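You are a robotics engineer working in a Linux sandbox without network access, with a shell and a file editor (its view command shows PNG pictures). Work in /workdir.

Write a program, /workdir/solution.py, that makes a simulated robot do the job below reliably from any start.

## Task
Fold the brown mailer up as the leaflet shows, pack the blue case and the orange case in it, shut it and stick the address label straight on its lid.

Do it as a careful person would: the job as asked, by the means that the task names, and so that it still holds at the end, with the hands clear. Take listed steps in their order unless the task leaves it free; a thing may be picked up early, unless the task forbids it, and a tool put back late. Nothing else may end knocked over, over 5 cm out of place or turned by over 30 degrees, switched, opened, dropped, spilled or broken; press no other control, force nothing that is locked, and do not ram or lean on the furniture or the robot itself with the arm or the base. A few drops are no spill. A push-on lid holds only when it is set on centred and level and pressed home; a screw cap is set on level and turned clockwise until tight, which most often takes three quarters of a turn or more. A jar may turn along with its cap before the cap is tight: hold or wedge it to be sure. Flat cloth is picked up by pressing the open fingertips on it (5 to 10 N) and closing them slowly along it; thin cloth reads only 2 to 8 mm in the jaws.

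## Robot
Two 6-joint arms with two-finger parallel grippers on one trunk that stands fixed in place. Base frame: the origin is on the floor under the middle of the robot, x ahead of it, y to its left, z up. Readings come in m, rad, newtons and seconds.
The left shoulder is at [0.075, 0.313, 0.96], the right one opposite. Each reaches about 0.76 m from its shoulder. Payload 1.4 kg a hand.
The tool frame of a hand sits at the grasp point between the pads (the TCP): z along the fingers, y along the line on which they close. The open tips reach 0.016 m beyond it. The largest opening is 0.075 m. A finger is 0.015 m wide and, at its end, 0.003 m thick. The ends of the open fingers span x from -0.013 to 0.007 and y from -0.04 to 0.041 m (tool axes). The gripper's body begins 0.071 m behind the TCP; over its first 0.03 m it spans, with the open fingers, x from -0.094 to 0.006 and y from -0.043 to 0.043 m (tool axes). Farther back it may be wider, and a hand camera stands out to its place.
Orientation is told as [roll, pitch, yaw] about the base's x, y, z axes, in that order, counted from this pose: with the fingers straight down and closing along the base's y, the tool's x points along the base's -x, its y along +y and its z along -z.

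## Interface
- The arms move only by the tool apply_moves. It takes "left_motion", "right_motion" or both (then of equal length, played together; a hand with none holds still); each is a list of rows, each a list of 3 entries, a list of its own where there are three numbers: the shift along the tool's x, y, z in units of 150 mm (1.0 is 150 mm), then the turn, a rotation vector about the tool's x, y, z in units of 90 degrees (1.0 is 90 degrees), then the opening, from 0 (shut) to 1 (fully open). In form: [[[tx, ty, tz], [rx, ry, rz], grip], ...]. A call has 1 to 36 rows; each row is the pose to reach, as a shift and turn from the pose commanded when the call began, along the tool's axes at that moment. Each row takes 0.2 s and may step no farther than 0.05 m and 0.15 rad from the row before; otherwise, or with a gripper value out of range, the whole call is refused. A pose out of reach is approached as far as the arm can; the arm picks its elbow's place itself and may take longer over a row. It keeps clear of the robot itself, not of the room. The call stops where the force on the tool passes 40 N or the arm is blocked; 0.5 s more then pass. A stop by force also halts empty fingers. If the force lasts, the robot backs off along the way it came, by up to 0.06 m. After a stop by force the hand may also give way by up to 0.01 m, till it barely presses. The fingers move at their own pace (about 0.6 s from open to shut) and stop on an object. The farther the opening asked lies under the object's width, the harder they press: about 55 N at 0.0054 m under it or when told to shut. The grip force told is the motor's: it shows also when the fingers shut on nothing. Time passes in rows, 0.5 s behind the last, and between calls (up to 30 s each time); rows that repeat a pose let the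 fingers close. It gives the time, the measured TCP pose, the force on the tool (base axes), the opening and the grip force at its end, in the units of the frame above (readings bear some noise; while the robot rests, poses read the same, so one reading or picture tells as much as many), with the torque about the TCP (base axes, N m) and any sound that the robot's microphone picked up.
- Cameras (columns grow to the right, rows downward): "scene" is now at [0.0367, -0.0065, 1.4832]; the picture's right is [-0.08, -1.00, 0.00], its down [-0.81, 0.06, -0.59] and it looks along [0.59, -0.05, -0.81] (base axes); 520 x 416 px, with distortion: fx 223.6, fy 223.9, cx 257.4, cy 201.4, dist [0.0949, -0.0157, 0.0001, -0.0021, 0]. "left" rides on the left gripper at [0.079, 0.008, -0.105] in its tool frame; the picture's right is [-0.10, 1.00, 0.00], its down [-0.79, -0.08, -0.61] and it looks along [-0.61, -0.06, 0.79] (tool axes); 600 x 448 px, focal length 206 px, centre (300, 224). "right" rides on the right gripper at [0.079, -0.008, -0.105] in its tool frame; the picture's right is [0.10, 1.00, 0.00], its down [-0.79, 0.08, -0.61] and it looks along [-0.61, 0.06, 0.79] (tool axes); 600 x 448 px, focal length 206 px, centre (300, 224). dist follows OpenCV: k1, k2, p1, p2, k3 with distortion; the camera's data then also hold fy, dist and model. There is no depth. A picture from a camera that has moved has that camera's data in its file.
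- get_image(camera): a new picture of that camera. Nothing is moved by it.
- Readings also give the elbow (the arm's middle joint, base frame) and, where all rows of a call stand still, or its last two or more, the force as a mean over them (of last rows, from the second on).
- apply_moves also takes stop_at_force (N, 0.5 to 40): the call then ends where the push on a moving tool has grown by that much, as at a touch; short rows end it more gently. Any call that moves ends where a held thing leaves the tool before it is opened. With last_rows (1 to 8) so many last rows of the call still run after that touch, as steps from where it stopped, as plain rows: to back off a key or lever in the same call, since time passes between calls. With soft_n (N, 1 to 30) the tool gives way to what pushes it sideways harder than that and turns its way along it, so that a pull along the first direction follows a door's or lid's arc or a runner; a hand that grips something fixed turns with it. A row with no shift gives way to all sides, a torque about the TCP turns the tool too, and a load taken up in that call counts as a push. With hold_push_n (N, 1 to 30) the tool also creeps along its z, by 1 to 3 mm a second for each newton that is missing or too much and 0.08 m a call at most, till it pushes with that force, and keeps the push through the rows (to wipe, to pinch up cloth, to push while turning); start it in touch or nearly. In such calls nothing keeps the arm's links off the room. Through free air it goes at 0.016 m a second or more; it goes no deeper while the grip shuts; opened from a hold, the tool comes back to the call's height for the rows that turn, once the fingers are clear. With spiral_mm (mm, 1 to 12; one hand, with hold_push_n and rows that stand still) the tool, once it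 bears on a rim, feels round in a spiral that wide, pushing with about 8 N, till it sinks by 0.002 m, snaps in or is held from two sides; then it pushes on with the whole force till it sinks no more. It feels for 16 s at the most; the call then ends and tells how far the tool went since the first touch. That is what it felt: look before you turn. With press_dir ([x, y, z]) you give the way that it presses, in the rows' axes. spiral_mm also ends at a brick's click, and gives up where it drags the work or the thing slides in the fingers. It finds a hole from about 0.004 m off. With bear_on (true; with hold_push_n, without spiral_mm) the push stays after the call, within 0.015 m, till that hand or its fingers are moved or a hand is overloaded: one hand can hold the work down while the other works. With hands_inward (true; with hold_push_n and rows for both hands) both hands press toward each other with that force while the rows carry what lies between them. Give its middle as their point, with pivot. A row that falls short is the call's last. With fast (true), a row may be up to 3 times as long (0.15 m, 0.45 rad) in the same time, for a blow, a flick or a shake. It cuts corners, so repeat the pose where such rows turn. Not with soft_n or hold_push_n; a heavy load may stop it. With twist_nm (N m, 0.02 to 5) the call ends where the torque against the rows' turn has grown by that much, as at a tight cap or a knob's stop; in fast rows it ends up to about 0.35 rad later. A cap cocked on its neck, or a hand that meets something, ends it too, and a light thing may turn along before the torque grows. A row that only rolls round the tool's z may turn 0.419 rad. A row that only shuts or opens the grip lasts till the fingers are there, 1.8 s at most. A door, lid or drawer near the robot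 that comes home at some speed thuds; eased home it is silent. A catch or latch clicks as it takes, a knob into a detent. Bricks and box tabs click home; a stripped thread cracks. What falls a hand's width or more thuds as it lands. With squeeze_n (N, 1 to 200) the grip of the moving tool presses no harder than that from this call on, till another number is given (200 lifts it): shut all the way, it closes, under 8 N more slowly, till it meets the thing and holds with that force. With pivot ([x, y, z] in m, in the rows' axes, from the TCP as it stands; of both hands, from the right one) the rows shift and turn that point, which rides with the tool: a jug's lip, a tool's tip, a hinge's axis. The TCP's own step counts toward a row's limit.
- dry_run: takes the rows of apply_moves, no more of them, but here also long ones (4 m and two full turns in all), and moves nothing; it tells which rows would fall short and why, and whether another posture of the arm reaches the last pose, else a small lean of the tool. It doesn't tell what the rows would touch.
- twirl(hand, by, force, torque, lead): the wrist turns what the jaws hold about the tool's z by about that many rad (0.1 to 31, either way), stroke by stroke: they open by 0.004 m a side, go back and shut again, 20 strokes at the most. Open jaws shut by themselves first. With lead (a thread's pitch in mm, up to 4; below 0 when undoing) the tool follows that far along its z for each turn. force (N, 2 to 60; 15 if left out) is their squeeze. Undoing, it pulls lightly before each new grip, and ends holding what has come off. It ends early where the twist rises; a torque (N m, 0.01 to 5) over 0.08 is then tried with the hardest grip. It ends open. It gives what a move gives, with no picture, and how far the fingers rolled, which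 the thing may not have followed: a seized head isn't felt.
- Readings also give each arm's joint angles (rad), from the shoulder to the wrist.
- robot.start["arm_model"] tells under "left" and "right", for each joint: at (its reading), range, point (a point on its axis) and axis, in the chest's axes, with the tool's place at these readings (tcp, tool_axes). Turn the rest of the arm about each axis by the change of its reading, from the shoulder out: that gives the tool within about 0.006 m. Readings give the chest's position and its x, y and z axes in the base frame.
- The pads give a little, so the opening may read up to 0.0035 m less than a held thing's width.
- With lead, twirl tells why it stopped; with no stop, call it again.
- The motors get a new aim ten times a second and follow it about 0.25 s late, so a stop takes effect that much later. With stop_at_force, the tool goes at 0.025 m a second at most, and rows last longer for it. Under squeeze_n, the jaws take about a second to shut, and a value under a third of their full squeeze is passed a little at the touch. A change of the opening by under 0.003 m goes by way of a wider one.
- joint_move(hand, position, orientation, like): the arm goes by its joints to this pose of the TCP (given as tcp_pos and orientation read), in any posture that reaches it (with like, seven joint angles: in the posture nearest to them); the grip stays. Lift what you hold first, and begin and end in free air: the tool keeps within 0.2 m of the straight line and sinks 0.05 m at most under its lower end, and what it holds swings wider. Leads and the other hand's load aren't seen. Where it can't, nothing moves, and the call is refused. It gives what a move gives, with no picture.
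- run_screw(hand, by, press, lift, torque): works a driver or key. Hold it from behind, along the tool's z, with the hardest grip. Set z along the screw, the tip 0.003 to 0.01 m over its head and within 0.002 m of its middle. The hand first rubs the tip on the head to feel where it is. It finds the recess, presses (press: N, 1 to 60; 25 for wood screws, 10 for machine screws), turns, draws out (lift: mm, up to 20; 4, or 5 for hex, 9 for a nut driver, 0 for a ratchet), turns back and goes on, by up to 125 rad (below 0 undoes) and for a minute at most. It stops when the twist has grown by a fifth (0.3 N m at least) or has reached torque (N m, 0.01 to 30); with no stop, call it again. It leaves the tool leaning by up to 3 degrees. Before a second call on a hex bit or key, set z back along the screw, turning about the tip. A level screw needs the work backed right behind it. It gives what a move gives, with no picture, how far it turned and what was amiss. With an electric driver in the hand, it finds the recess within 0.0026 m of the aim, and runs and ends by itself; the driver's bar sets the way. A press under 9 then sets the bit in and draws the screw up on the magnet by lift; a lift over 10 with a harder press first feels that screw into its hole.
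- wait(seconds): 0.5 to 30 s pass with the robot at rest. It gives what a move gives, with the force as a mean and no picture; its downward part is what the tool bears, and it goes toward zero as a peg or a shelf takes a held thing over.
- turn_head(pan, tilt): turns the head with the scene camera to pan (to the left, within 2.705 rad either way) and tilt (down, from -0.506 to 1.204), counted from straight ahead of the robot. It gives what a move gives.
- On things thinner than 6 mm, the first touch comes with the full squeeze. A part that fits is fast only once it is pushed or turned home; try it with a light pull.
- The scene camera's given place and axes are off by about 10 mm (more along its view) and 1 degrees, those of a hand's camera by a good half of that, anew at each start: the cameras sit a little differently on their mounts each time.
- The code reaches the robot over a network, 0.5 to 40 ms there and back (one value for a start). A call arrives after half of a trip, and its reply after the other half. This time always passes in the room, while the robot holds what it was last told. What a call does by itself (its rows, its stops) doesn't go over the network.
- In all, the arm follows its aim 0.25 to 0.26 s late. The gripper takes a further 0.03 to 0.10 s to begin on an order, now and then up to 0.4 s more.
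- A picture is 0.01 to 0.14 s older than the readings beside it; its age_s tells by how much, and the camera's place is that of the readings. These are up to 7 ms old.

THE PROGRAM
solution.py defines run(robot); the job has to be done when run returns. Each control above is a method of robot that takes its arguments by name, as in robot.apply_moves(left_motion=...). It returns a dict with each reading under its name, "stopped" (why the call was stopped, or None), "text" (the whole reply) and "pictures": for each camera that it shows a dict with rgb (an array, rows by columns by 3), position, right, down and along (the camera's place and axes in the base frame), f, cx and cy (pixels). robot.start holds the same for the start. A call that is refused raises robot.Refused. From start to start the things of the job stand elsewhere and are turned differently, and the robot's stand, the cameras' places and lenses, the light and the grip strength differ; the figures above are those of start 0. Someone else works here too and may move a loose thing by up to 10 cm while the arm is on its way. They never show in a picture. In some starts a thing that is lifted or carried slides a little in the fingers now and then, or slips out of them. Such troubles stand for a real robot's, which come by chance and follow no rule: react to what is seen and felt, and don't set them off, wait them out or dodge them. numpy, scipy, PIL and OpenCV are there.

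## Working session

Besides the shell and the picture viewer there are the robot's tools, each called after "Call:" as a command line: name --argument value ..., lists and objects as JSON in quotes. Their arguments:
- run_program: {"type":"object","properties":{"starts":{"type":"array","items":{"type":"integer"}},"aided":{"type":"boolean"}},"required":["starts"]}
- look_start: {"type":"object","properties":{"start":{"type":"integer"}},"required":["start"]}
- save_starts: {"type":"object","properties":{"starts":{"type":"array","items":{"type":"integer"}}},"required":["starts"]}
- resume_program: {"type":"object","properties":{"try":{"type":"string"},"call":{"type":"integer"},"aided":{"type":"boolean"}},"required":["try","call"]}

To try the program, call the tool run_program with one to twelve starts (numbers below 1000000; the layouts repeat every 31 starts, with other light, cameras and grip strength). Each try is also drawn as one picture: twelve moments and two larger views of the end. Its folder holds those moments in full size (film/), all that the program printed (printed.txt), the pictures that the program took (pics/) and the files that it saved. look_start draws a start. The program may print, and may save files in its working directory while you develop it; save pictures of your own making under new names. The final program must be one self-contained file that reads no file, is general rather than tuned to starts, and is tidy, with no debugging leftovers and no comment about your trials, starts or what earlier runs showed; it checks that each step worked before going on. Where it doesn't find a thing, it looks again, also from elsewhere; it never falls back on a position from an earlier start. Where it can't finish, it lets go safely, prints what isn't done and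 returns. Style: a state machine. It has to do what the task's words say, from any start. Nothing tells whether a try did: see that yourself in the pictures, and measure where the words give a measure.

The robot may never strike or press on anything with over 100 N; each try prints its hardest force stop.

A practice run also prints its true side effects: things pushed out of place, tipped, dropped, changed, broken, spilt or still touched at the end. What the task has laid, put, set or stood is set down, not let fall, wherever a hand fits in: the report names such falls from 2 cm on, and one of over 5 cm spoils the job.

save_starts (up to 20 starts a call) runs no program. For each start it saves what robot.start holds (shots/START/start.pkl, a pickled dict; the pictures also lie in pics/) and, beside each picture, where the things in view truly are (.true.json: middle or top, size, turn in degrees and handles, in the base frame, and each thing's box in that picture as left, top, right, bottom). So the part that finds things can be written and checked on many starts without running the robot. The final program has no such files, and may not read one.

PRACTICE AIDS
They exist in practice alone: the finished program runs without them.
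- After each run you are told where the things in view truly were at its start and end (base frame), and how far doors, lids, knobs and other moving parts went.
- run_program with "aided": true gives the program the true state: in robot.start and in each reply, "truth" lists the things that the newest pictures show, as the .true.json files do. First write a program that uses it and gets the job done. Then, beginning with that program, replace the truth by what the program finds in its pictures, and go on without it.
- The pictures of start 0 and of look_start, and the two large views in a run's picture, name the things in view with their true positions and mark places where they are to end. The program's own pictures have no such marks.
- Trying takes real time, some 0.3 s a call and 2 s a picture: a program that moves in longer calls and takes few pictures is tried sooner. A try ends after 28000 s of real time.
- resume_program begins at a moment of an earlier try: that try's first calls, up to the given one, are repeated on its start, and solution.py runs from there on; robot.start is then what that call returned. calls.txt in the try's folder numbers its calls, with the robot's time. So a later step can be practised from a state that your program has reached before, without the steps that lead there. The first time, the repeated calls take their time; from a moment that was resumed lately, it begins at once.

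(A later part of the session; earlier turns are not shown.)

```bash
cd /workdir; cat src/e_see.py; cat src/c_model.py
```

```text
# ---------------------------------------------------------------- finding things in pictures

# For each colour: a strong and a weak channel, and the logarithm of their ratio (per unit of the table's warmth, and beyond).
TINTS = {"card": (0, 2, 1, 0.12), "orange": (0, 1, 0.4, 0.33), "blue": (2, 0, -1, 0.38), "paper": (2, 0, -1, -0.15)}


class View:
    """A picture without its distortion, the place and axes of its camera, and what the arms hide in it."""

    def __init__(self, picture, p, R, warmth=None, arms=()):
        self.p, self.R, self.warmth = p, R, warmth
        self.focal = np.array([picture["f"], picture.get("fy", picture["f"])])
        self.centre = np.array([picture["cx"], picture["cy"]])
        self.rgb = np.float32(picture["rgb"])
        self.size = self.rgb.shape[1::-1]
        if "dist" in picture:
            K = np.array([[self.focal[0], 0, self.centre[0]], [0, self.focal[1], self.centre[1]], [0, 0, 1]])
            maps = cv2.initUndistortRectifyMap(K, np.array(picture["dist"], float), None, K, self.size, cv2.CV_32FC1)
            self.rgb = np.maximum(cv2.remap(self.rgb, *maps, cv2.INTER_CUBIC), 0)
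        self.open = np.float32(self.rgb.max(2) > 0)
        for ball in arms:
            depth = self.depth(ball[:3])
            if depth > ball[3] + 0.02:
                radius = (ball[3] + 0.002 + 0.012 * depth) * self.focal[0] * np.linalg.norm(ball[:3] - p) / depth ** 2
                cv2.circle(self.open, tuple(np.int32(self.project(ball[:3]))), int(radius + 1), 0, -1)

    def depth(self, points):
        return (points - self.p) @ self.R[:, 2]

    def project(self, points):
        own = (points - self.p) @ self.R
        return np.clip(own[..., :2] / np.maximum(own[..., 2:], 0.005) * self.focal + self.centre, -3000, 3000)

    @cached_property
    def colour(self):
        """How much more red than blue each pixel holds, how much green beside them, and how bright it is; as logarithms."""
        red, green, blue = cv2.split(np.log(cv2.GaussianBlur(self.rgb, (0, 0), 0.7) + 4))
        return red - blue, green - (red + blue) / 2, green

    @cached_property
    def table_light(self):
        return np.percentile(self.colour[2][abs(self.colour[0] - self.warmth) < 0.04], 70)

    def evidence(self, name):
        """For each pixel, how much it speaks for a thing of a colour."""
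        warmth, light = self.colour[0] - self.warmth, self.colour[2] - self.table_light
        if name == "card":
            return np.where((warmth > 0.12) & (warmth < 0.95), 1.0, -1.0)
        if name == "dark":
            return np.where((warmth < -0.22) & (light < -0.5), 1.0, -0.5)
        if name == "bright":
            return np.where((warmth < -0.08) & (light > -0.25), 1.0, -0.5)
        return np.where((self.tint(name) > 8) & (light > -1.7), 1.0, 0.0)

    def tint(self, name):
        """A picture that is above zero on things of a colour, and blends evenly across their edges."""
        channels = cv2.split(self.rgb + 4)
        if name == "bright":
            return (channels[1] - 0.65 * np.exp(self.table_light)) / 4
        strong, weak, share, beyond = TINTS[name]
        ratio = np.exp((share * self.warmth + beyond) / 2)
        return channels[strong] / ratio - channels[weak] * ratio

    def outline(self, thing):
        """A mask of what a thing would cover."""
        mask = np.zeros(self.size[::-1], np.uint8)
        for R, t, outline, thickness in thing.slabs():
            faces = np.vstack([outline + EZ * thickness / 2, outline - EZ * thickness / 2]) @ R.T + t
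            cv2.fillConvexPoly(mask, cv2.convexHull(np.int32(self.project(faces) * 16)), 1, cv2.LINE_8, 4)
        return mask

    def filling(self, thing, colour="card"):
        """By how many pixels a colour outweighs others in a thing's outline."""
        return np.sum(self.outline(thing) * self.evidence(colour) * self.open)


def sample(image, pixels):
    pixels = np.float32(pixels)
    rows = pixels.reshape(-1, pixels.shape[-2], 2)
    return cv2.remap(np.float32(image), rows[..., 0], rows[..., 1], cv2.INTER_LINEAR).reshape(pixels.shape[:-1])


def plan_grid(x, y, z, step):
    """Points of a level grid over two ranges."""
    X, Y = np.meshgrid(np.arange(*x, step), np.arange(*y, step), indexing="ij")
    return np.stack([X, Y, np.full_like(X, z)], -1)


def table_warmth(view):
    """The table's colour: the shade that is most common along with that of the card, which is a fixed step warmer."""
    pixels = view.project(plan_grid((0.25, 0.68), (-0.3, 0.35), TABLE, 0.004))
    warmth, _, light = (sample(channel, pixels) for channel in view.colour)
    warmth = warmth[(sample(view.open, pixels) > 0.99) & (light > 4.3)]
    shades = np.arange(-0.1, 0.45, 0.01)
    share = [np.mean(abs(warmth - w) < 0.03) * (np.mean(abs(warmth - w - 0.235) < 0.04) + 0.02) for w in shades]
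    return float(np.median(warmth[abs(warmth - shades[np.argmax(share)]) < 0.05]))


def search(view, thing, evidence, turns, x, y, height=0.0, step=0.004):
    """Try a thing at all places of two ranges and at some turns: the best one, and how well the evidence fills it."""
    reach = max(np.linalg.norm(outline @ R.T + t - thing.middle, axis=1).max() for R, t, outline, _ in thing.slabs()) + 0.03
    n = int(reach / step)
    grid = plan_grid((x[0] - n * step, x[1] + n * step), (y[0] - n * step, y[1] + n * step), TABLE + height, step)
    field = sample(evidence * view.open, view.project(grid))
    near = view.project(plan_grid((-n - 0.01, n), (-n - 0.01, n), 0, 1) * step + [thing["x"], thing["y"], TABLE + height])
    best = (-np.inf, thing, 0.0)
    for turn in turns:
        turned = thing.but(yaw=thing["yaw"] + turn)
        shape = sample(view.outline(turned), near)
        score = cv2.matchTemplate(field, shape, cv2.TM_CCORR)
        i, j = np.unravel_index(score.argmax(), score.shape)
        if score[i, j] > best[0]:
            best = score[i, j], turned.but(x=grid[i + n, j + n, 0], y=grid[i + n, j + n, 1]), score[i, j] / max(shape.sum(), 1)
    return best[1:]


def rim_of(thing, step=0.004):
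    """Points along the rims of a thing's plates: the plate's number, the point and the way that the rim runs there."""
    rim = []
    for i, (_, _, outline, _) in enumerate(thing.slabs()):
        for a, b in zip(outline, np.roll(outline, -1, 0)):
            n = int(np.linalg.norm(b - a) / step - 0.5)
            rim += [(i, *(a + (b - a) * (k + 1) / (n + 1)), *unit(b - a)) for k in range(n)]
    rim = np.array(rim)
    return np.int32(rim[:, 0]), rim[:, 1:4], rim[:, 4:]


def carried(slabs, index, points):
    """Points of plates, taken into the room."""
    R, t = (np.array([slab[k] for slab in slabs])[index] for k in (0, 1))
    return np.einsum("nij,nj->ni", R, points) + t


def skyline(view, thing, rim):
    """The rim points that a view should show against the background: plate, point, and the outward way in the picture."""
    slabs, (index, points, runs) = thing.slabs(), rim
    half = np.array([slab[3] / 2 for slab in slabs])[index, None] * EZ
    here, ahead, above = (view.project(carried(slabs, index, points + d)) for d in (0, runs * 1e-3, half))
    normal = (ahead - here)[:, ::-1] * [1, -1]
    length = np.linalg.norm(normal, axis=1)
    normal = np.vstack([normal, -normal]) / (np.tile(length, 2)[:, None] + 1e-9)
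    index, length = np.tile(index, 2), np.tile(length, 2)
    points = np.tile(points, (2, 1)) + np.tile(half, (2, 1)) * np.sign(np.sum(np.tile(above - here, (2, 1)) * normal, 1))[:, None]
    room = carried(slabs, index, points)
    probes = view.project(room)[:, None] + normal[:, None] * np.array([2.0, 3.5])[:, None]
    depth = view.depth(room)
    keep = (sample(view.outline(thing), probes).max(1) < 0.3) & (sample(view.open, probes).min(1) > 0.99)
    keep &= (depth > 0.04) & (length * depth > 0.25e-3 * view.focal[0])
    return index[keep], points[keep], normal[keep]


def edge_offsets(tint, view, pixels, normals, spans):
    """How far outward of some pixels a colour ends, and whether it does so clearly."""
    steps = np.arange(-int(spans.max()) - 4, int(spans.max()) + 4.1, 0.5)
    lines = pixels[:, None] + normals[:, None] * steps[:, None]
    profile, free = sample(tint, lines), sample(view.open, lines) > 0.99
    level = gaussian_filter1d(profile, 1.5)
    fall = -gaussian_filter1d(profile, 2.0, order=1)
    crossing = (np.roll(level, 4, 1) > 0) & (np.roll(level, -4, 1) < 0) & np.roll(free, 5, 1) & np.roll(free, -5, 1)
    peak = crossing & (fall >= np.roll(fall, 1, 1)) & (fall > np.roll(fall, -1, 1)) & (fall > 0.8) & (abs(steps) <= spans[:, None])
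    k = np.clip(np.argmax(peak * np.sqrt(abs(fall)) * np.exp(-(steps / spans[:, None]) ** 2), 1), 1, len(steps) - 2)
    rows = np.arange(len(k))
    a, b, c = fall[rows, k - 1], fall[rows, k], fall[rows, k + 1]
    return steps[k] + 0.25 * np.clip((a - c) / (a - 2 * b + c - 1e-9), -1, 1), peak[rows, k]


class Fit:
    """A thing laid onto its skyline in some views. free tells what may change in its state, and by about how much."""

    def __init__(self, thing, views, free, colour="card"):
        names, prior = list(free), np.array(list(free.values()), float)
        start, rim = np.array([thing[name] for name in names]), rim_of(thing)
        tints = [view.tint(colour) for view in views]
        shift, information = np.zeros(len(names)), np.eye(len(names))
        self.thing, self.count, self.share = thing, 0, 0.0
        for looseness in (1.0, 0.8, 0.55, 0.35, 0.2, 0.1, 0.05, 0.0):
            rows = self._measure(views, tints, rim, names, prior, looseness)
            if not rows:
                break
            slopes, offsets, found, spans, pixel = (np.concatenate(part) for part in zip(*rows))
            move = np.zeros(len(names))
            for tightness in (0.5, 0.35, 0.25, 0.2, 0.2):
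                miss = offsets - slopes @ move
                weight = found / (1 + (miss / np.maximum(spans * tightness, np.maximum(0.7 * pixel, 1.2e-3))) ** 2) ** 2
                weight = weight / np.maximum(spans * tightness, 0.003) ** 2
                information = slopes.T @ (slopes * weight[:, None]) + np.eye(len(names))
                move = np.linalg.solve(information, slopes.T @ (weight * offsets) - shift)
            shift = shift + move
            self.thing = thing.but(dict(zip(names, start + shift * prior)))
            agrees = found & (abs(offsets - slopes @ move) < np.maximum(pixel, 0.002))
            self.count, self.share = int(agrees.sum()), float(agrees.mean())
        self.spread = dict(zip(names, np.sqrt(np.diag(np.linalg.inv(information))) * prior))

    def _measure(self, views, tints, rim, names, prior, looseness):
        """For each skyline point, in metres across the view: how it moves with the state and where the edge is seen."""
        thing, rows = self.thing, []
        nudged = [thing.but({name: thing[name] + 0.01 * size}).slabs() for name, size in zip(names, prior)]
        for view, tint in zip(views, tints):
            index, points, normals = skyline(view, thing, rim)
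            if len(index):
                room = carried(thing.slabs(), index, points)
                pixels, pixel = view.project(room), view.depth(room) / view.focal[0]
                slopes = np.array([np.sum((view.project(carried(slabs, index, points)) - pixels) * normals, 1) for slabs in nudged]).T * 100
                spans = np.minimum(np.maximum(2.5, 0.003 / pixel) + 2 * looseness * np.linalg.norm(slopes, axis=1), 45)
                offsets, found = edge_offsets(tint, view, pixels, normals, spans)
                rows.append((slopes * pixel[:, None], offsets * pixel, found, spans * pixel, pixel))
        return rows


def fingertip(rgb, finger):
    """The pixel of an open fingertip (0 or 1) in a hand's picture, if it stands against an even, bright ground."""
    grey = rgb.mean(2)
    top, left = 150, 190
    part = grey[top:250, left:410]
    dark, bright = np.percentile(part, 5), np.percentile(part[:60], 60)
    mask = cv2.morphologyEx(np.uint8(part < dark + 0.42 * (bright - dark)), cv2.MORPH_OPEN, np.ones((3, 3), np.uint8))
    labels = cv2.connectedComponents(mask)[1]
    roots = labels[-1, 145:205] if finger else labels[-1, 15:80]
    if not roots.any():
        return None
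    ys, xs = np.nonzero(labels == np.bincount(roots[roots > 0]).argmax())
    u, v = int(round(xs[ys <= ys.min() + 1].mean())) + left, ys.min() + top
    if ys.min() < 8 or (u > 300) != finger:
        return None
    patch = grey[v - 6:v + 7, u - 11:u + 12]
    ground = np.r_[patch[1:4, 5:-5].ravel(), patch[3:8, 3:6].ravel(), patch[3:8, -6:-3].ravel()]
    contrast = np.median(ground) - np.percentile(grey[v + 6:v + 12, u - 5:u + 6], 25)
    if ground.std() >= 0.1 * contrast:
        return None
    cover = np.clip((np.median(ground) - patch[:, 4:-4]) / contrast, -0.2, 1)
    width, solid = cover.sum(1), np.clip(cover - 0.15, 0, 1)
    k = np.argmax(width > 2)
    row = k - (width[k] - 2) / (width[k] - width[k - 1])
    return np.array([u + np.interp(row + 2, np.arange(13), solid @ np.arange(-7, 8) / (solid.sum(1) + 1e-9)), v - 6 + row])


class Bench:
    """The table as the scene camera sees it: its near edge, and how far points are from whatever else stands on it."""
    X, Y, STEP = (0.08, 0.98), (-0.8, 0.85), 0.005

    def __init__(self, view, things):
        warmth, green, light = view.colour
        bare = (abs(warmth - view.warmth) < 0.075) & (light > view.table_light - 0.7)
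        bare &= abs(green - np.median(green[bare])) < 0.05
        grid = plan_grid(self.X, self.Y, TABLE, self.STEP)
        x, y = grid[..., 0], grid[..., 1]
        wide = cv2.morphologyEx(np.uint8(sample(bare, view.project(grid)) > 0.5), cv2.MORPH_OPEN, np.ones((5, 5), np.uint8))
        columns = wide.sum(0) > 12
        self.edge = np.median(x[wide.argmax(0), 0][columns & (y[0] < 0.5)]) + 0.008
        on_table = (x > self.edge + 0.012) & (y > y[0][columns].min() + 0.02)
        for thing in things:
            bare |= cv2.dilate(view.outline(thing), np.ones((9, 9), np.uint8)) > 0
        taken = on_table & (sample(bare, view.project(grid)) < 0.5)
        _, labels, stats, _ = cv2.connectedComponentsWithStats(np.uint8(taken))
        taken &= stats[labels, cv2.CC_STAT_AREA] > 5
        self.levels = []
        for height, probes in ((0.018, ()), (0.095, (0.015, 0.03, 0.045)), (0.27, (0.07, 0.1, 0.13, 0.16))):
            for z in probes:
                taken &= sample(~bare * view.open, view.project(grid + EZ * z)) > 0.5
            taken &= (x > self.edge + 0.36) | (height < 0.1)
            self.levels.append((height, self.signed_distance(taken)))

    def signed_distance(self, taken):
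        solid = cv2.morphologyEx(np.uint8(taken), cv2.MORPH_CLOSE, np.ones((9, 9), np.uint8))
        outside, inside = (cv2.distanceTransform(mask, cv2.DIST_L2, 5).clip(0, 200) for mask in (1 - solid, solid))
        return (outside - np.maximum(inside - 1, 0)) * self.STEP

    def distance(self, points):
        rows, columns = self.levels[0][1].shape
        i = np.clip(np.int32((points[:, 0] - self.X[0]) / self.STEP + 0.5), 0, rows - 1)
        j = np.clip(np.int32((points[:, 1] - self.Y[0]) / self.STEP + 0.5), 0, columns - 1)
        out = np.array([(field[i, j], points[:, 2] - TABLE - height) for height, field in self.levels])
        return (np.linalg.norm(np.maximum(out, 0), axis=1) + np.minimum(out.max(1), 0)).min(0)


# ---------------------------------------------------------------- shapes of the mailer and the arms

CARD = 0.003
FLOOR_X, FLOOR_Y, EAR_X, WALL = 83.3, 49.4, 80.0, 55.2
LID_X, LID_Y, FLAP_Y = 72.0, 104.7, 200.2


def both_ways(half):
    return half + [(-x, y) for x, y in half[::-1] if x]


def panel_table():
    """Each panel: its parent, a point and the axis of its crease, and its outline in the flat blank (mm)."""
    panels = {
        "floor": (None, (0, FLOOR_Y), -EX, both_ways([(FLOOR_X, -FLOOR_Y), (FLOOR_X, FLOOR_Y)])),
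        "front": ("floor", (0, -FLOOR_Y), -EX, both_ways([(0, -93.5), (8, -97), (12, -104), (80, -104), (80, -FLOOR_Y)])),
        "back": ("floor", (0, FLOOR_Y), EX, both_ways([(80, FLOOR_Y), (80, LID_Y)])),
        "lid": ("back", (0, LID_Y), EX, both_ways([(LID_X, LID_Y), (LID_X, FLAP_Y)])),
        "flap": ("lid", (0, FLAP_Y), EX, both_ways([(67.3, FLAP_Y), (67.3, 225), (64.5, 237), (57, 245), (45, 248)]))}
    ear = [(80, 52.7), (120, 52.7), (124.3, 57), (124.3, 87), (100, 101), (80, 102.5)]
    at_sides = {
        "front ear": ("front", EAR_X, [(x, -y) for x, y in ear[::-1]]),
        "back ear": ("back", EAR_X, ear),
        "outer": ("floor", FLOOR_X, [(FLOOR_X, -51.2), (138.5, -51.2), (138.5, 51.2), (FLOOR_X, 51.2)]),
        "top": ("outer", 138.5, [(138.5, -47), (145, -47), (145, 47), (138.5, 47)]),
        "inner": ("top", 145, [(145, -46.7), (198.3, -44), (198.3, -9), (201, -9), (201, 9), (198.3, 9), (198.3, 44), (145, 46.7)]),
        "wing": ("lid", LID_X, [(72, 107), (80, 108), (90, 113.5), (105, 128.5), (117, 147), (117, 176.5), (72, 193)])}
    for hand in HANDS:
        s = -SIDE[hand]
        for name, (parent, crease, outline) in at_sides.items():
            parent = parent if parent in panels else hand + " " + parent
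            panels[hand + " " + name] = (parent, (s * crease, 0), -s * EY, [(s * x, y) for x, y in outline[::s]])
    return {name: (parent, np.array([*point, 500 * CARD]) / 1000, axis, np.array([[x, y, 500 * CARD] for x, y in outline]) / 1000)
            for name, (parent, point, axis, outline) in panels.items()}


PANELS = panel_table()


class Thing:
    """Something on the table: its place in metres, its turns and folds in degrees. Its own points are in millimetres."""

    def __init__(self, **state):
        self.state = state
        self.middle = np.array([self["x"], self["y"], TABLE + self["z"]])
        self.R = rot_z(self["yaw"] * DEG) @ rot_y(self["roll"] * DEG) @ rot_x(self["pitch"] * DEG)

    def __getitem__(self, name):
        return self.state.get(name, 0.0)

    def but(self, changes=None, **more):
        return type(self)(**self.state | (changes or {}) | more)

    def at(self, x, y, z):
        return self.middle + self.way(x, y, z) / 1000

    def way(self, x, y, z):
        return self.R @ np.array([x, y, z], float)

    def own(self, point):
        return (point - self.middle) @ self.R * 1000

    def placed(self, own, point, yaw):
        """The thing turned to a yaw, with one of its own points at a point of the table."""
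        x, y = np.array(point[:2]) - rot_z(yaw * DEG)[:2, :2] @ own / 1000
        return self.but(x=x, y=y, yaw=yaw)

    def toward(self, other, t):
        return self.but(x=self["x"] + (other["x"] - self["x"]) * t, y=self["y"] + (other["y"] - self["y"]) * t,
                        yaw=self["yaw"] + wrap(other["yaw"] - self["yaw"], 360) * t)


class Block(Thing):
    """A box that stands on its middle point."""
    SIZE = np.zeros(3)

    def slabs(self):
        """The plates that it is made of: their axes, origin, outline in their middle plane and thickness."""
        corners = np.array([(1, -1, 1), (1, 1, 1), (-1, 1, 1), (-1, -1, 1)]) * self.SIZE / 2
        return [(self.R, self.middle, corners, self.SIZE[2])]

    def distance(self, points):
        own = (points - self.middle) @ self.R
        out = np.c_[abs(own[:, :2]) - self.SIZE[:2] / 2, own[:, 2] - self.SIZE[2]]
        return np.linalg.norm(np.maximum(out, 0), axis=1) + np.minimum(out.max(1), 0)


class Case(Block):
    SIZE = np.array([0.044, 0.078, 0.017])


class Feeder(Block):
    SIZE = np.array([0.12, 0.118, 0.075])


class Label(Block):
    SIZE = np.array([0.05, 0.07, 0.0004])


class Mailer(Thing):
    """The blank with its folds. Its x runs to its right side, its y to the lid. "plate" lifts the floor off the back wall.
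    With "propped", its height is such that its lowest corner touches the table."""

    def __init__(self, **state):
        super().__init__(**state)
        if self["propped"]:
            self.middle[2] += TABLE + CARD / 2 - min((outline @ R[2] + t[2]).min() for R, t, outline, _ in self.slabs())
            del self.frames

    @cached_property
    def frames(self):
        """For each panel the turn and shift that take it from the flat blank to its place in the room."""
        frames = {None: (self.R, self.middle)}
        for name, (parent, point, axis, _) in PANELS.items():
            R, t = frames[parent]
            angle = self[name] + (self["plate"] if name in ("floor", "back") else 0)
            turn = rot(axis * angle * DEG)
            frames[name] = R @ turn, t + R @ (point - turn @ point)
        del frames[None]
        return frames

    def slabs(self):
        return [(R, t, PANELS[name][3], CARD) for name, (R, t) in self.frames.items()]

    def on(self, panel, x, y, z=1.5):
        """Where a point of the flat blank is now, and the axes of its panel."""
        R, t = self.frames[panel]
        return R @ [x, y, z] / 1000 + t, R


def polygon_distance(points, outline):
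    """Distance of plane points from a polygon, below zero inside it."""
    a, d = outline[None, :, :2], (np.roll(outline, -1, 0) - outline)[None, :, :2]
    w = points[:, None, :2] - a
    t = np.clip(np.sum(w * d, 2) / np.sum(d * d, 2), 0, 1)
    distance = np.linalg.norm(w - t[..., None] * d, axis=2).min(1)
    crossing = ((w[..., 1] < 0) != (w[..., 1] < d[..., 1])) & (w[..., 0] < w[..., 1] * d[..., 0] / (d[..., 1] + 1e-12))
    return np.where(crossing.sum(1) % 2, -distance, distance)


def clearing(way, mailer, panel):
    """How far beside a panel the fingers pass through its plane; below zero if they pierce it."""
    R, t = mailer.frames[panel]
    tip, back = (way.tip - t) @ R, -way.R[:, 2] @ R
    length = (CARD / 2 - tip[2]) / (back[2] + 1e-9)
    return polygon_distance((tip + back * length)[None], PANELS[panel][3])[0] if 0 < length < 0.08 else 1.0


def finger_balls():
    """Balls (x, y, z, radius) that fill one finger, with its pad in the plane y = 0."""
    balls = []
    for z, flare in ((14.5, -7), (11, -11), (6, -16), (0, -21), (-8, -28), (-18, -37), (-30, -49), (-44, -66), (-60, -90)):
        r = min(1.5 + 0.13 * (14.5 - z), 11)
        balls += [(x, r, z, r) for x in np.linspace(flare + r, 6 - r, 2 + int((6 - flare) / (2 * r + 2)))]
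    return np.array(balls + [(x, 11, -78, 13) for x in np.linspace(-81, -7, 4)]) / 1000


FINGER_BALLS = finger_balls()
HAND_BALLS = np.array([(x, y, -86, 16) for x in (-78, -55, -32, -10) for y in (-28, -9, 9, 28)]
                      + [(-44, 0, z, 31) for z in (-112, -135, -160, -185)]
                      + [(x, 0, -105, 12) for x in (0, 20, 40, 60)] + [(82, 0, -115, 27)]) / 1000
CAMERA_BALL = 2 * len(FINGER_BALLS) + len(HAND_BALLS) - 1


def arm_balls(hand, way):
    """Balls that fill an arm at a waypoint."""
    finger = FINGER_BALLS + [0, way.grip * OPENING / 2, 0, 0]
    balls = np.vstack([finger, finger * [1, -1, 1, 1], HAND_BALLS])
    balls[:, :3] = balls[:, :3] @ way.R.T + way.p
    points, axes = chain(hand, joints_for(hand, way.p, way.R))[2:]
    outward = SIDE[hand] * axes[4]
    links = [(*(points[4] + outward * d), 0.033) for d in (0.04, 0.065)] + [(*(points[3] + points[4]) / 2 + outward * 0.035, 0.036)]
    links += [(*(points[3] + (points[2] - points[3]) * t), 0.042 + 0.015 * t) for t in np.linspace(0, 1, 8)]
    return np.vstack([balls, links])


def gap_between(a, b):
    return (np.linalg.norm(a[:, None, :3] - b[None, :, :3], axis=2) - a[:, 3:] - b[:, 3]).min()
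```

```bash
cd /workdir; cat src/a_geom.py src/b_rig.py src/d_plan.py
```

```text
import re
from collections import Counter
from contextlib import suppress
from functools import cached_property

import cv2
import numpy as np
from scipy.ndimage import gaussian_filter1d
from scipy.optimize import least_squares
from scipy.sparse.csgraph import dijkstra
from scipy.spatial.transform import Rotation

# ---------------------------------------------------------------- geometry

TABLE = 0.74
HANDS = ("left", "right")
SIDE = {"left": 1, "right": -1}
OTHER = {"left": "right", "right": "left"}
DOWN = np.diag([-1.0, 1.0, -1.0])
EX, EY, EZ = np.eye(3)
DEG = np.pi / 180


def rot_x(a):
    c, s = np.cos(a), np.sin(a)
    return np.array([[1, 0, 0], [0, c, -s], [0, s, c]])


def rot_y(a):
    c, s = np.cos(a), np.sin(a)
    return np.array([[c, 0, s], [0, 1, 0], [-s, 0, c]])


def rot_z(a):
    c, s = np.cos(a), np.sin(a)
    return np.array([[c, -s, 0], [s, c, 0], [0, 0, 1]])


def rot(vector):
    return cv2.Rodrigues(np.asarray(vector, float))[0]


def rotvec(R):
    return Rotation.from_matrix(R).as_rotvec()


def unit(v):
    v = np.asarray(v, float)
    return v / np.linalg.norm(v)


def wrap(a, period=2 * np.pi):
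    return (a + period / 2) % period - period / 2


def aim(fingers, camera_side):
    """Tool axes with the fingers along one direction and the camera toward another."""
    z = unit(fingers)
    y = unit(np.cross(z, camera_side))
    return np.array([np.cross(y, z), y, z]).T


# ---------------------------------------------------------------- arm kinematics

Q_LOW = np.array([-2.583, -1.536, 0.44, -1.536, 0.035, -2.059])
Q_HIGH = np.array([3.019, 2.059, 3.054, 1.536, 3.107, 2.059])
UPPER, FORE, FORE_BEND = 0.264, np.hypot(0.245, 0.06), np.arctan2(0.06, 0.245)
REACH = 0.5134
WRIST = np.array([0.044, 0, 0.1663])
SAG = np.outer([0, 0.002, 0.0017, 0.006, 0.007, 0.008], [10, 8, 4, 4, 8]) * (np.arange(6)[:, None] < [2, 3, 3, 4, 6])


def shoulder(hand):
    return np.array([0.06, 0.3 * SIDE[hand], 0.96])


def solve_joints(hand, p, R):
    """Joint angles that give a tool pose, or come nearest to it; and how much of the arm's reach is left there."""
    s = SIDE[hand]
    w = p - R @ WRIST - shoulder(hand)
    pan = np.arctan2(w[1], w[0])
    M = rot_z(-pan) @ R @ DOWN
    pitch, lean, roll = np.arctan2(M[0, 2], M[2, 2]), -np.arcsin(M[1, 2]), np.arctan2(M[1, 0], M[1, 1])
    r, z = np.hypot(w[0], w[1]) - 0.02 + 0.074 * np.sin(pitch), w[2] + 0.074 * np.cos(pitch)
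    bend = np.arccos(np.clip((min(r * r + z * z, REACH ** 2) - UPPER ** 2 - FORE ** 2) / (2 * UPPER * FORE), -1, 1))
    q2 = np.arctan2(r, z) - np.arctan2(FORE * np.sin(bend), UPPER + FORE * np.cos(bend))
    q3 = bend + FORE_BEND
    return np.array([-s * pan, q2, q3, pitch - q2 - q3 + np.pi, np.pi / 2 + s * lean, s * roll]), REACH - np.hypot(r, z)


def joints_for(hand, p, R):
    return solve_joints(hand, p, R)[0]


def chain(hand, q):
    """Tool position and axes at some joint angles, with a point on each joint's axis and its direction."""
    s = SIDE[hand]
    R = rot_z(-s * q[0])
    points, axes = [shoulder(hand), shoulder(hand) + R @ [0.02, 0, 0]], [-s * EZ] + [R[:, 1]] * 3
    for angle, link in ((q[1], [0, 0, UPPER]), (q[2] - np.pi / 2, [0.245, 0, 0.06]), (q[3] - np.pi / 2, [0, 0, -0.074])):
        R = R @ rot_y(angle)
        points.append(points[-1] + R @ link)
    axes.append(s * R[:, 0])
    R = R @ rot_x(s * (q[4] - np.pi / 2)) @ rot_z(s * q[5])
    axes.append(s * R[:, 2])
    return points[-1] + R @ DOWN @ WRIST, R @ DOWN, np.array(points + points[-1:]), np.array(axes)


def sagged(hand, q):
    """Joint angles as the arm's own weight bends them."""
    p, R, points, axes = chain(hand, q)
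    masses = np.array([(points[1] + points[2]) / 2, (points[2] + points[3]) / 2, points[3], points[4], p - R @ [0.04, 0, 0.11]])
    arms = masses[None] - points[:, None]
    return q + np.sum(SAG * (axes[:, None, 1] * arms[..., 0] - axes[:, None, 0] * arms[..., 1]), 1)


# ---------------------------------------------------------------- moving the arms

OPENING = 0.075
TIP = 0.016
STIFFNESS = np.array([80.0, 80.0, 80.0, 11.0, 10.0, 10.0])
FRICTION_LAG = np.array([3.0, 7.5, 6.0, 4.5, 4.5, 4.5]) * 1e-3
USUAL_OFFSETS, USUAL_SHIFT = np.array([0, -0.03, 0.01, 0, 0, 0]), np.array([0.004, 0, -0.001])


class Trouble(Exception):
    """A step could not be done."""


class Slipped(Trouble):
    """A held thing has left the jaws."""


class Way:
    """A waypoint: true tool position and axes, the opening, and the force that the fingertips are to exert."""

    def __init__(self, p, R, grip, push=(0, 0, 0)):
        self.p, self.R, self.grip, self.push = np.array(p, float), R, grip, np.array(push, float)

    @property
    def tip(self):
        return self.p + self.R[:, 2] * TIP

    def back(self, distance, grip=None):
        """The waypoint drawn back along the fingers, with no push."""
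        return self.but(-self.R[:, 2] * distance, grip, (0, 0, 0))

    def but(self, shift=(0, 0, 0), grip=None, push=None):
        return Way(self.p + shift, self.R, self.grip if grip is None else grip, self.push if push is None else push)

    def toward(self, other, t):
        return Way(self.p + (other.p - self.p) * t, self.R @ rot(rotvec(self.R.T @ other.R) * t),
                   self.grip + (other.grip - self.grip) * t, self.push + (other.push - self.push) * t)


def at_tip(point, R, grip=0.0, finger=0, push=(0, 0, 0)):
    """The waypoint that puts the end of a finger (+1, -1; 0 for their middle) at a point."""
    return Way(point - R @ [0, finger * grip * OPENING / 2, TIP], R, grip, push)


def in_steps(last, goals, step, turn, ramp=1.0):
    """Rows (a waypoint for each hand) that lead through others with no more than a given shift, turn and change of force."""
    rows = []
    for goal in goals:
        n = max(max(np.linalg.norm(way.p - last[h].p) / step, np.linalg.norm(rotvec(last[h].R.T @ way.R)) / turn,
                    np.linalg.norm(way.push - last[h].push) / ramp) for h, way in goal.items())
        n = max(1, int(np.ceil(n - 1e-6)))
        rows += [{h: last[h].toward(way, k / n) for h, way in goal.items()} for k in range(1, n + 1)]
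        last = goal
    return rows


class Arm:
    """One arm: what it was last told, how its readings map to where it truly is, and the width of what it holds."""

    def __init__(self, hand, reply):
        self.hand = hand
        self.offsets, self.shift = USUAL_OFFSETS, USUAL_SHIFT
        self.mount_p, self.mount_R = np.zeros(3), np.eye(3)
        self.trend = np.zeros(6)
        self.holds, self.taken_at, self.load = 0.0, None, None
        self.update(reply)
        self.resync(self.gap / OPENING)

    def update(self, reply):
        h = self.hand
        self.read = (np.array(reply[h + "_tcp_pos"], float),
                     Rotation.from_euler("xyz", reply[h + "_orientation"]).as_matrix() @ DOWN)
        self.force = np.array(reply[h + "_wrist_force"], float)
        self.gap, self.squeeze = float(reply[h + "_finger_gap"]), float(reply[h + "_grip_force"])

    def resync(self, grip):
        self.told = self.read
        self.goal = Way(*self.pose, min(grip, 1.0))
        self.last_q = joints_for(self.hand, *self.read)

    @property
    def pose(self):
        p, R = chain(self.hand, sagged(self.hand, joints_for(self.hand, *self.read)) + self.offsets)[:2]
        return p + self.shift, R

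    @property
    def now(self):
        return Way(*self.pose, min(self.gap / OPENING, 1.0))

    def tip(self, finger=0):
        p, R = self.pose
        return p + R @ [0, finger * self.gap / 2, TIP]

    def stiffness(self, way):
        """The force that each metre of lag at the fingertips stands for."""
        p, R, points, axes = chain(self.hand, joints_for(self.hand, way.p, way.R))
        levers = np.cross(axes, way.tip - points)
        return np.linalg.inv(levers.T @ (levers / STIFFNESS[:, None]))

    def joint_margin(self, way):
        """How far the arm is from the end of its joints' range at a waypoint, both as it is read and in truth.
        A quarter metre of reach counts as a radian."""
        (read, read_reach), (true, true_reach) = (solve_joints(self.hand, way.p - shift, way.R) for shift in (self.shift, 0))
        q = np.array([read - self.offsets, true])
        return min(np.delete(q - Q_LOW, 2, 1).min(), (Q_HIGH - q).min(), 4 * read_reach, 4 * true_reach)

    def aims(self, way):
        """The joint angles to ask for at a waypoint, allowing for the joints' offsets and softness."""
        q = joints_for(self.hand, way.p - self.shift, way.R)
        p, R, points, axes = chain(self.hand, q)
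        torque = np.sum(axes * np.cross(p + R[:, 2] * TIP - points, way.push), 1)
        return 2 * q - sagged(self.hand, q) - self.offsets + torque / STIFFNESS

    def order(self, way):
        """The pose to command next for a waypoint, allowing for the joints' friction too."""
        if self.joint_margin(way) < -0.06:
            raise Trouble("a pose is out of the %s arm's reach" % self.hand)
        q = self.aims(way)
        self.trend = np.clip(self.trend + (q - self.last_q) / FRICTION_LAG, -1, 1)
        self.last_q = q
        return chain(self.hand, np.clip(q + self.trend * FRICTION_LAG, Q_LOW + 0.01, Q_HIGH - 0.01))[:2]


class Rig:
    """Both arms and the cameras."""

    def __init__(self, robot):
        self.robot = robot
        self.reply = robot.start
        self.clicked = False
        self.arms = {h: Arm(h, robot.start) for h in HANDS}

    def __getitem__(self, hand):
        return self.arms[hand]

    def take(self, reply):
        self.reply = reply
        self.clicked |= "heard: click" in reply["text"]
        for arm in self.arms.values():
            arm.update(reply)
        dev_reply(self, reply)  #DEV

    def wait(self, seconds):
        self.take(self.robot.wait(seconds=seconds))

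    def move(self, paths, step=0.035, turn=0.11, ramp=2.0, rest=0, **options):
        """Lead one or both hands through waypoints, in step with each other. Tells whether they got there."""
        paths = {h: path if isinstance(path, list) else [path] for h, path in paths.items()}
        goals = [{h: path[min(i, len(path) - 1)] for h, path in paths.items()} for i in range(max(map(len, paths.values())))]
        ways = in_steps({h: self[h].goal for h in paths}, goals, step, turn, ramp)
        rows = [{h: Way(*self[h].order(way[h]), way[h].grip) for h in paths} for way in ways + ways[-1:] * rest]
        while rows:
            rows = in_steps({h: Way(*self[h].told, self[h].goal.grip) for h in rows[0]}, rows, 0.049, 0.148)
            played = self._play(rows[:36], options)
            if not played:
                dev_moved(self, paths, False)  #DEV
                return False
            if self.reply["stopped"]:
                held = {h: Way(*arm.order(arm.goal), arm.goal.grip) for h, arm in self.arms.items() if h not in paths}
                rows, played = [held | row for row in rows], played - 1
            rows = rows[played:]
        dev_moved(self, paths, True)  #DEV
        for h in paths:
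            self[h].goal = goals[-1][h]
        return True

    def _play(self, rows, options):
        """Play up to 36 rows. Tells how many of them were begun, or 0 if it is no use going on."""
        motion = {}
        for h in rows[0]:
            p, R = self[h].told
            motion[h + "_motion"] = [[(R.T @ (row[h].p - p) / 0.15).tolist(), (rotvec(R.T @ row[h].R) / (np.pi / 2)).tolist(),
                                      float(np.clip(row[h].grip, 0, 1))] for row in rows]
        self.take(self.robot.apply_moves(**motion, **options))
        text = self.reply["text"]
        stop = re.search(r"stopped in row (\d+)", text)
        short = re.search(r"\(row (\d+): [^;]*; short by ([\d.]+) m and ([\d.]+) rad", text)
        if not self.reply["stopped"] and not short:
            for h, row in rows[-1].items():
                self[h].told = row.p, row.R
            return len(rows)
        last = int((stop or short)[1]) if stop or short else len(rows)
        for h, row in rows[last - 1].items():
            self[h].resync(row.grip)
        if not self.reply["stopped"]:
            return last if float(short[2]) < 0.02 and float(short[3]) < 0.12 else 0
        for arm in self.arms.values():
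            arm.told = arm.read
        loose = re.search(r"\((\w+) hand\): the held thing left the tool", text)
        return last if loose and self[loose[1]].gap >= 0.25 * self[loose[1]].holds else 0


# ---------------------------------------------------------------- finding a way through the room

PARK = {h: Way([0.3, 0.42 * SIDE[h], 1.0], DOWN, 1.0) for h in HANDS}
TRUNK_X, TRUNK_Z = 0.18, 0.888
LOAD_RADIUS = 0.01


def best_of(options, gaps_of, enough):
    """Of some (cost, option) pairs the one that gains most: its least gap, up to enough, less its cost. Also that gap."""
    best, gain, room = None, -np.inf, -np.inf
    for cost, option in sorted(options, key=lambda pair: pair[0]):
        if enough - cost <= gain:
            break
        least = enough
        for gap in gaps_of(option):
            least = min(least, gap)
            if least - cost <= gain:
                break
        else:
            best, gain, room = option, least - cost, least
    return best, room


class Space:
    """What one arm has to keep clear of."""

    def __init__(self, arm, blocks, mailer=None, other=None):
        self.arm, self.hand, self.blocks = arm, arm.hand, dict(blocks)
        self.frames = mailer.frames if mailer else {}
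        self.other = arm_balls(OTHER[arm.hand], other) if other else None

    def gaps(self, way):
        """The room that is left at a waypoint, to each thing."""
        balls = arm_balls(self.hand, way)
        if self.arm.holds and self.arm.load is not None:
            balls = np.vstack([balls, np.c_[self.arm.load @ way.R.T + way.p, np.full(len(self.arm.load), LOAD_RADIUS)]])
        points, radius = balls[:, :3], balls[:, 3]
        gaps = {"joints": 0.4 * self.arm.joint_margin(way), "table": (points[:, 2] - radius).min() - TABLE,
                "trunk": (np.maximum(points[:, 0] - TRUNK_X, points[:, 2] - TRUNK_Z) - radius).min(),
                "shoulder": np.hypot(*(balls[CAMERA_BALL, :2] - shoulder(self.hand)[:2])) - 0.1}
        for name, block in self.blocks.items():
            gaps[name] = (block.distance(points) - radius).min()
        for name, (R, t) in self.frames.items():
            own = (points - t) @ R
            height = abs(own[:, 2] - CARD / 2)
            near = height - radius < 0.04
            if near.any():
                aside = np.maximum(polygon_distance(own[near], PANELS[name][3]), 0)
                gaps[name] = (np.hypot(aside, height[near]) - radius[near]).min() - CARD / 2
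        if self.other is not None:
            gaps["other arm"] = gap_between(balls, self.other) - 0.01
        return gaps

    def gap(self, way, but=()):
        return min(gap for name, gap in self.gaps(way).items() if name not in but)

    def rooms(self, way):
        """The least gap to anything, and the least one to what stands about on the table."""
        gaps = self.gaps(way)
        return np.array([min(gaps.values()), min((gaps[name] for name in self.blocks), default=1.0)])

    def line(self, a, b):
        """Waypoints from one pose to another: straight for the tool when they are close, else for the joints."""
        qa, qb = joints_for(self.hand, a.p, a.R), joints_for(self.hand, b.p, b.R)
        n = int(max(np.linalg.norm(b.p - a.p) / 0.025, abs(qb - qa).max() / 0.09)) + 1
        steps = np.linspace(0, 1, n + 1)[1:]
        if abs(qb - qa).max() < 0.9 and np.allclose(a.R, b.R):
            return [a.toward(b, t) for t in steps]
        return [Way(*chain(self.hand, qa + (qb - qa) * t)[:2], a.grip + (b.grip - a.grip) * t) for t in steps]

    def route(self, start, goal, margin=0.02):
        """A short clear chain of lines between two poses: by way of poses above and behind them, else of random ones."""
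        if self.arm.joint_margin(goal) < -0.02:
            raise Trouble("a pose is out of the %s arm's reach" % self.hand)
        ends = [(end, self.rooms(end) - 0.002) for end in (start, goal)]

        def clear(way):
            needed = np.min([room + 0.1 * np.linalg.norm(way.p - end.p) for end, room in ends], 0)
            return all(self.rooms(way) >= np.minimum(needed, margin))

        detours = [end.but(EZ * up - end.R[:, 2] * back + EY * SIDE[self.hand] * out) for end in (start, goal)
                   for up, back, out in ((0.04, 0, 0), (0, 0.05, 0), (0.04, 0.08, 0), (0.1, 0, 0), (0.05, 0.02, 0.1))]
        detours += [Way([x, y * SIDE[self.hand], z], DOWN, goal.grip) for x, y, z in ((0.3, 0.42, 1.0), (0.33, 0.25, 0.95))]
        nodes, checked = [start, goal], {}
        random = np.random.default_rng(0)
        qa, qb = joints_for(self.hand, start.p, start.R), joints_for(self.hand, goal.p, goal.R)
        for spread in (0.1, 0.2, 0.3, 0.5, 0.7, 0):
            nodes += [way for way in detours if clear(way)]
            ways = self._search(nodes, checked, clear)
            if ways:
                return ways
            detours = [Way(*chain(self.hand, np.clip(qa + (qb - qa) * t + random.normal(0, spread, 6), Q_LOW + 0.08, Q_HIGH - 0.08))[:2],
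                           goal.grip) for t in np.clip(random.uniform(-0.3, 1.3, 30), 0, 1)]

    def _search(self, nodes, checked, clear):
        """The shortest way from the first node to the second, testing lines only as they come into question."""
        joints = np.array([joints_for(self.hand, way.p, way.R) for way in nodes]) * [1.5, 1.5, 1.5, 1, 1, 0.4]
        cost = np.linalg.norm(joints[:, None] - joints, axis=2) + 0.2
        for leg in checked:
            if not checked[leg]:
                cost[leg] = np.inf
        for _ in range(120):
            length, before = dijkstra(cost, indices=0, return_predecessors=True)
            if not np.isfinite(length[1]):
                break
            legs, i = [], 1
            while i:
                legs.insert(0, (before[i], i))
                i = before[i]
            for leg in legs:
                if leg not in checked:
                    ways = self.line(nodes[leg[0]], nodes[leg[1]])
                    order = sorted(range(len(ways)), key=lambda k: (k % 4, k))
                    checked[leg] = ways if all(clear(ways[k]) for k in order) else None
                if not checked[leg]:
                    cost[leg] = np.inf
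                    break
            else:
                return [way for leg in legs for way in checked[leg]]
```

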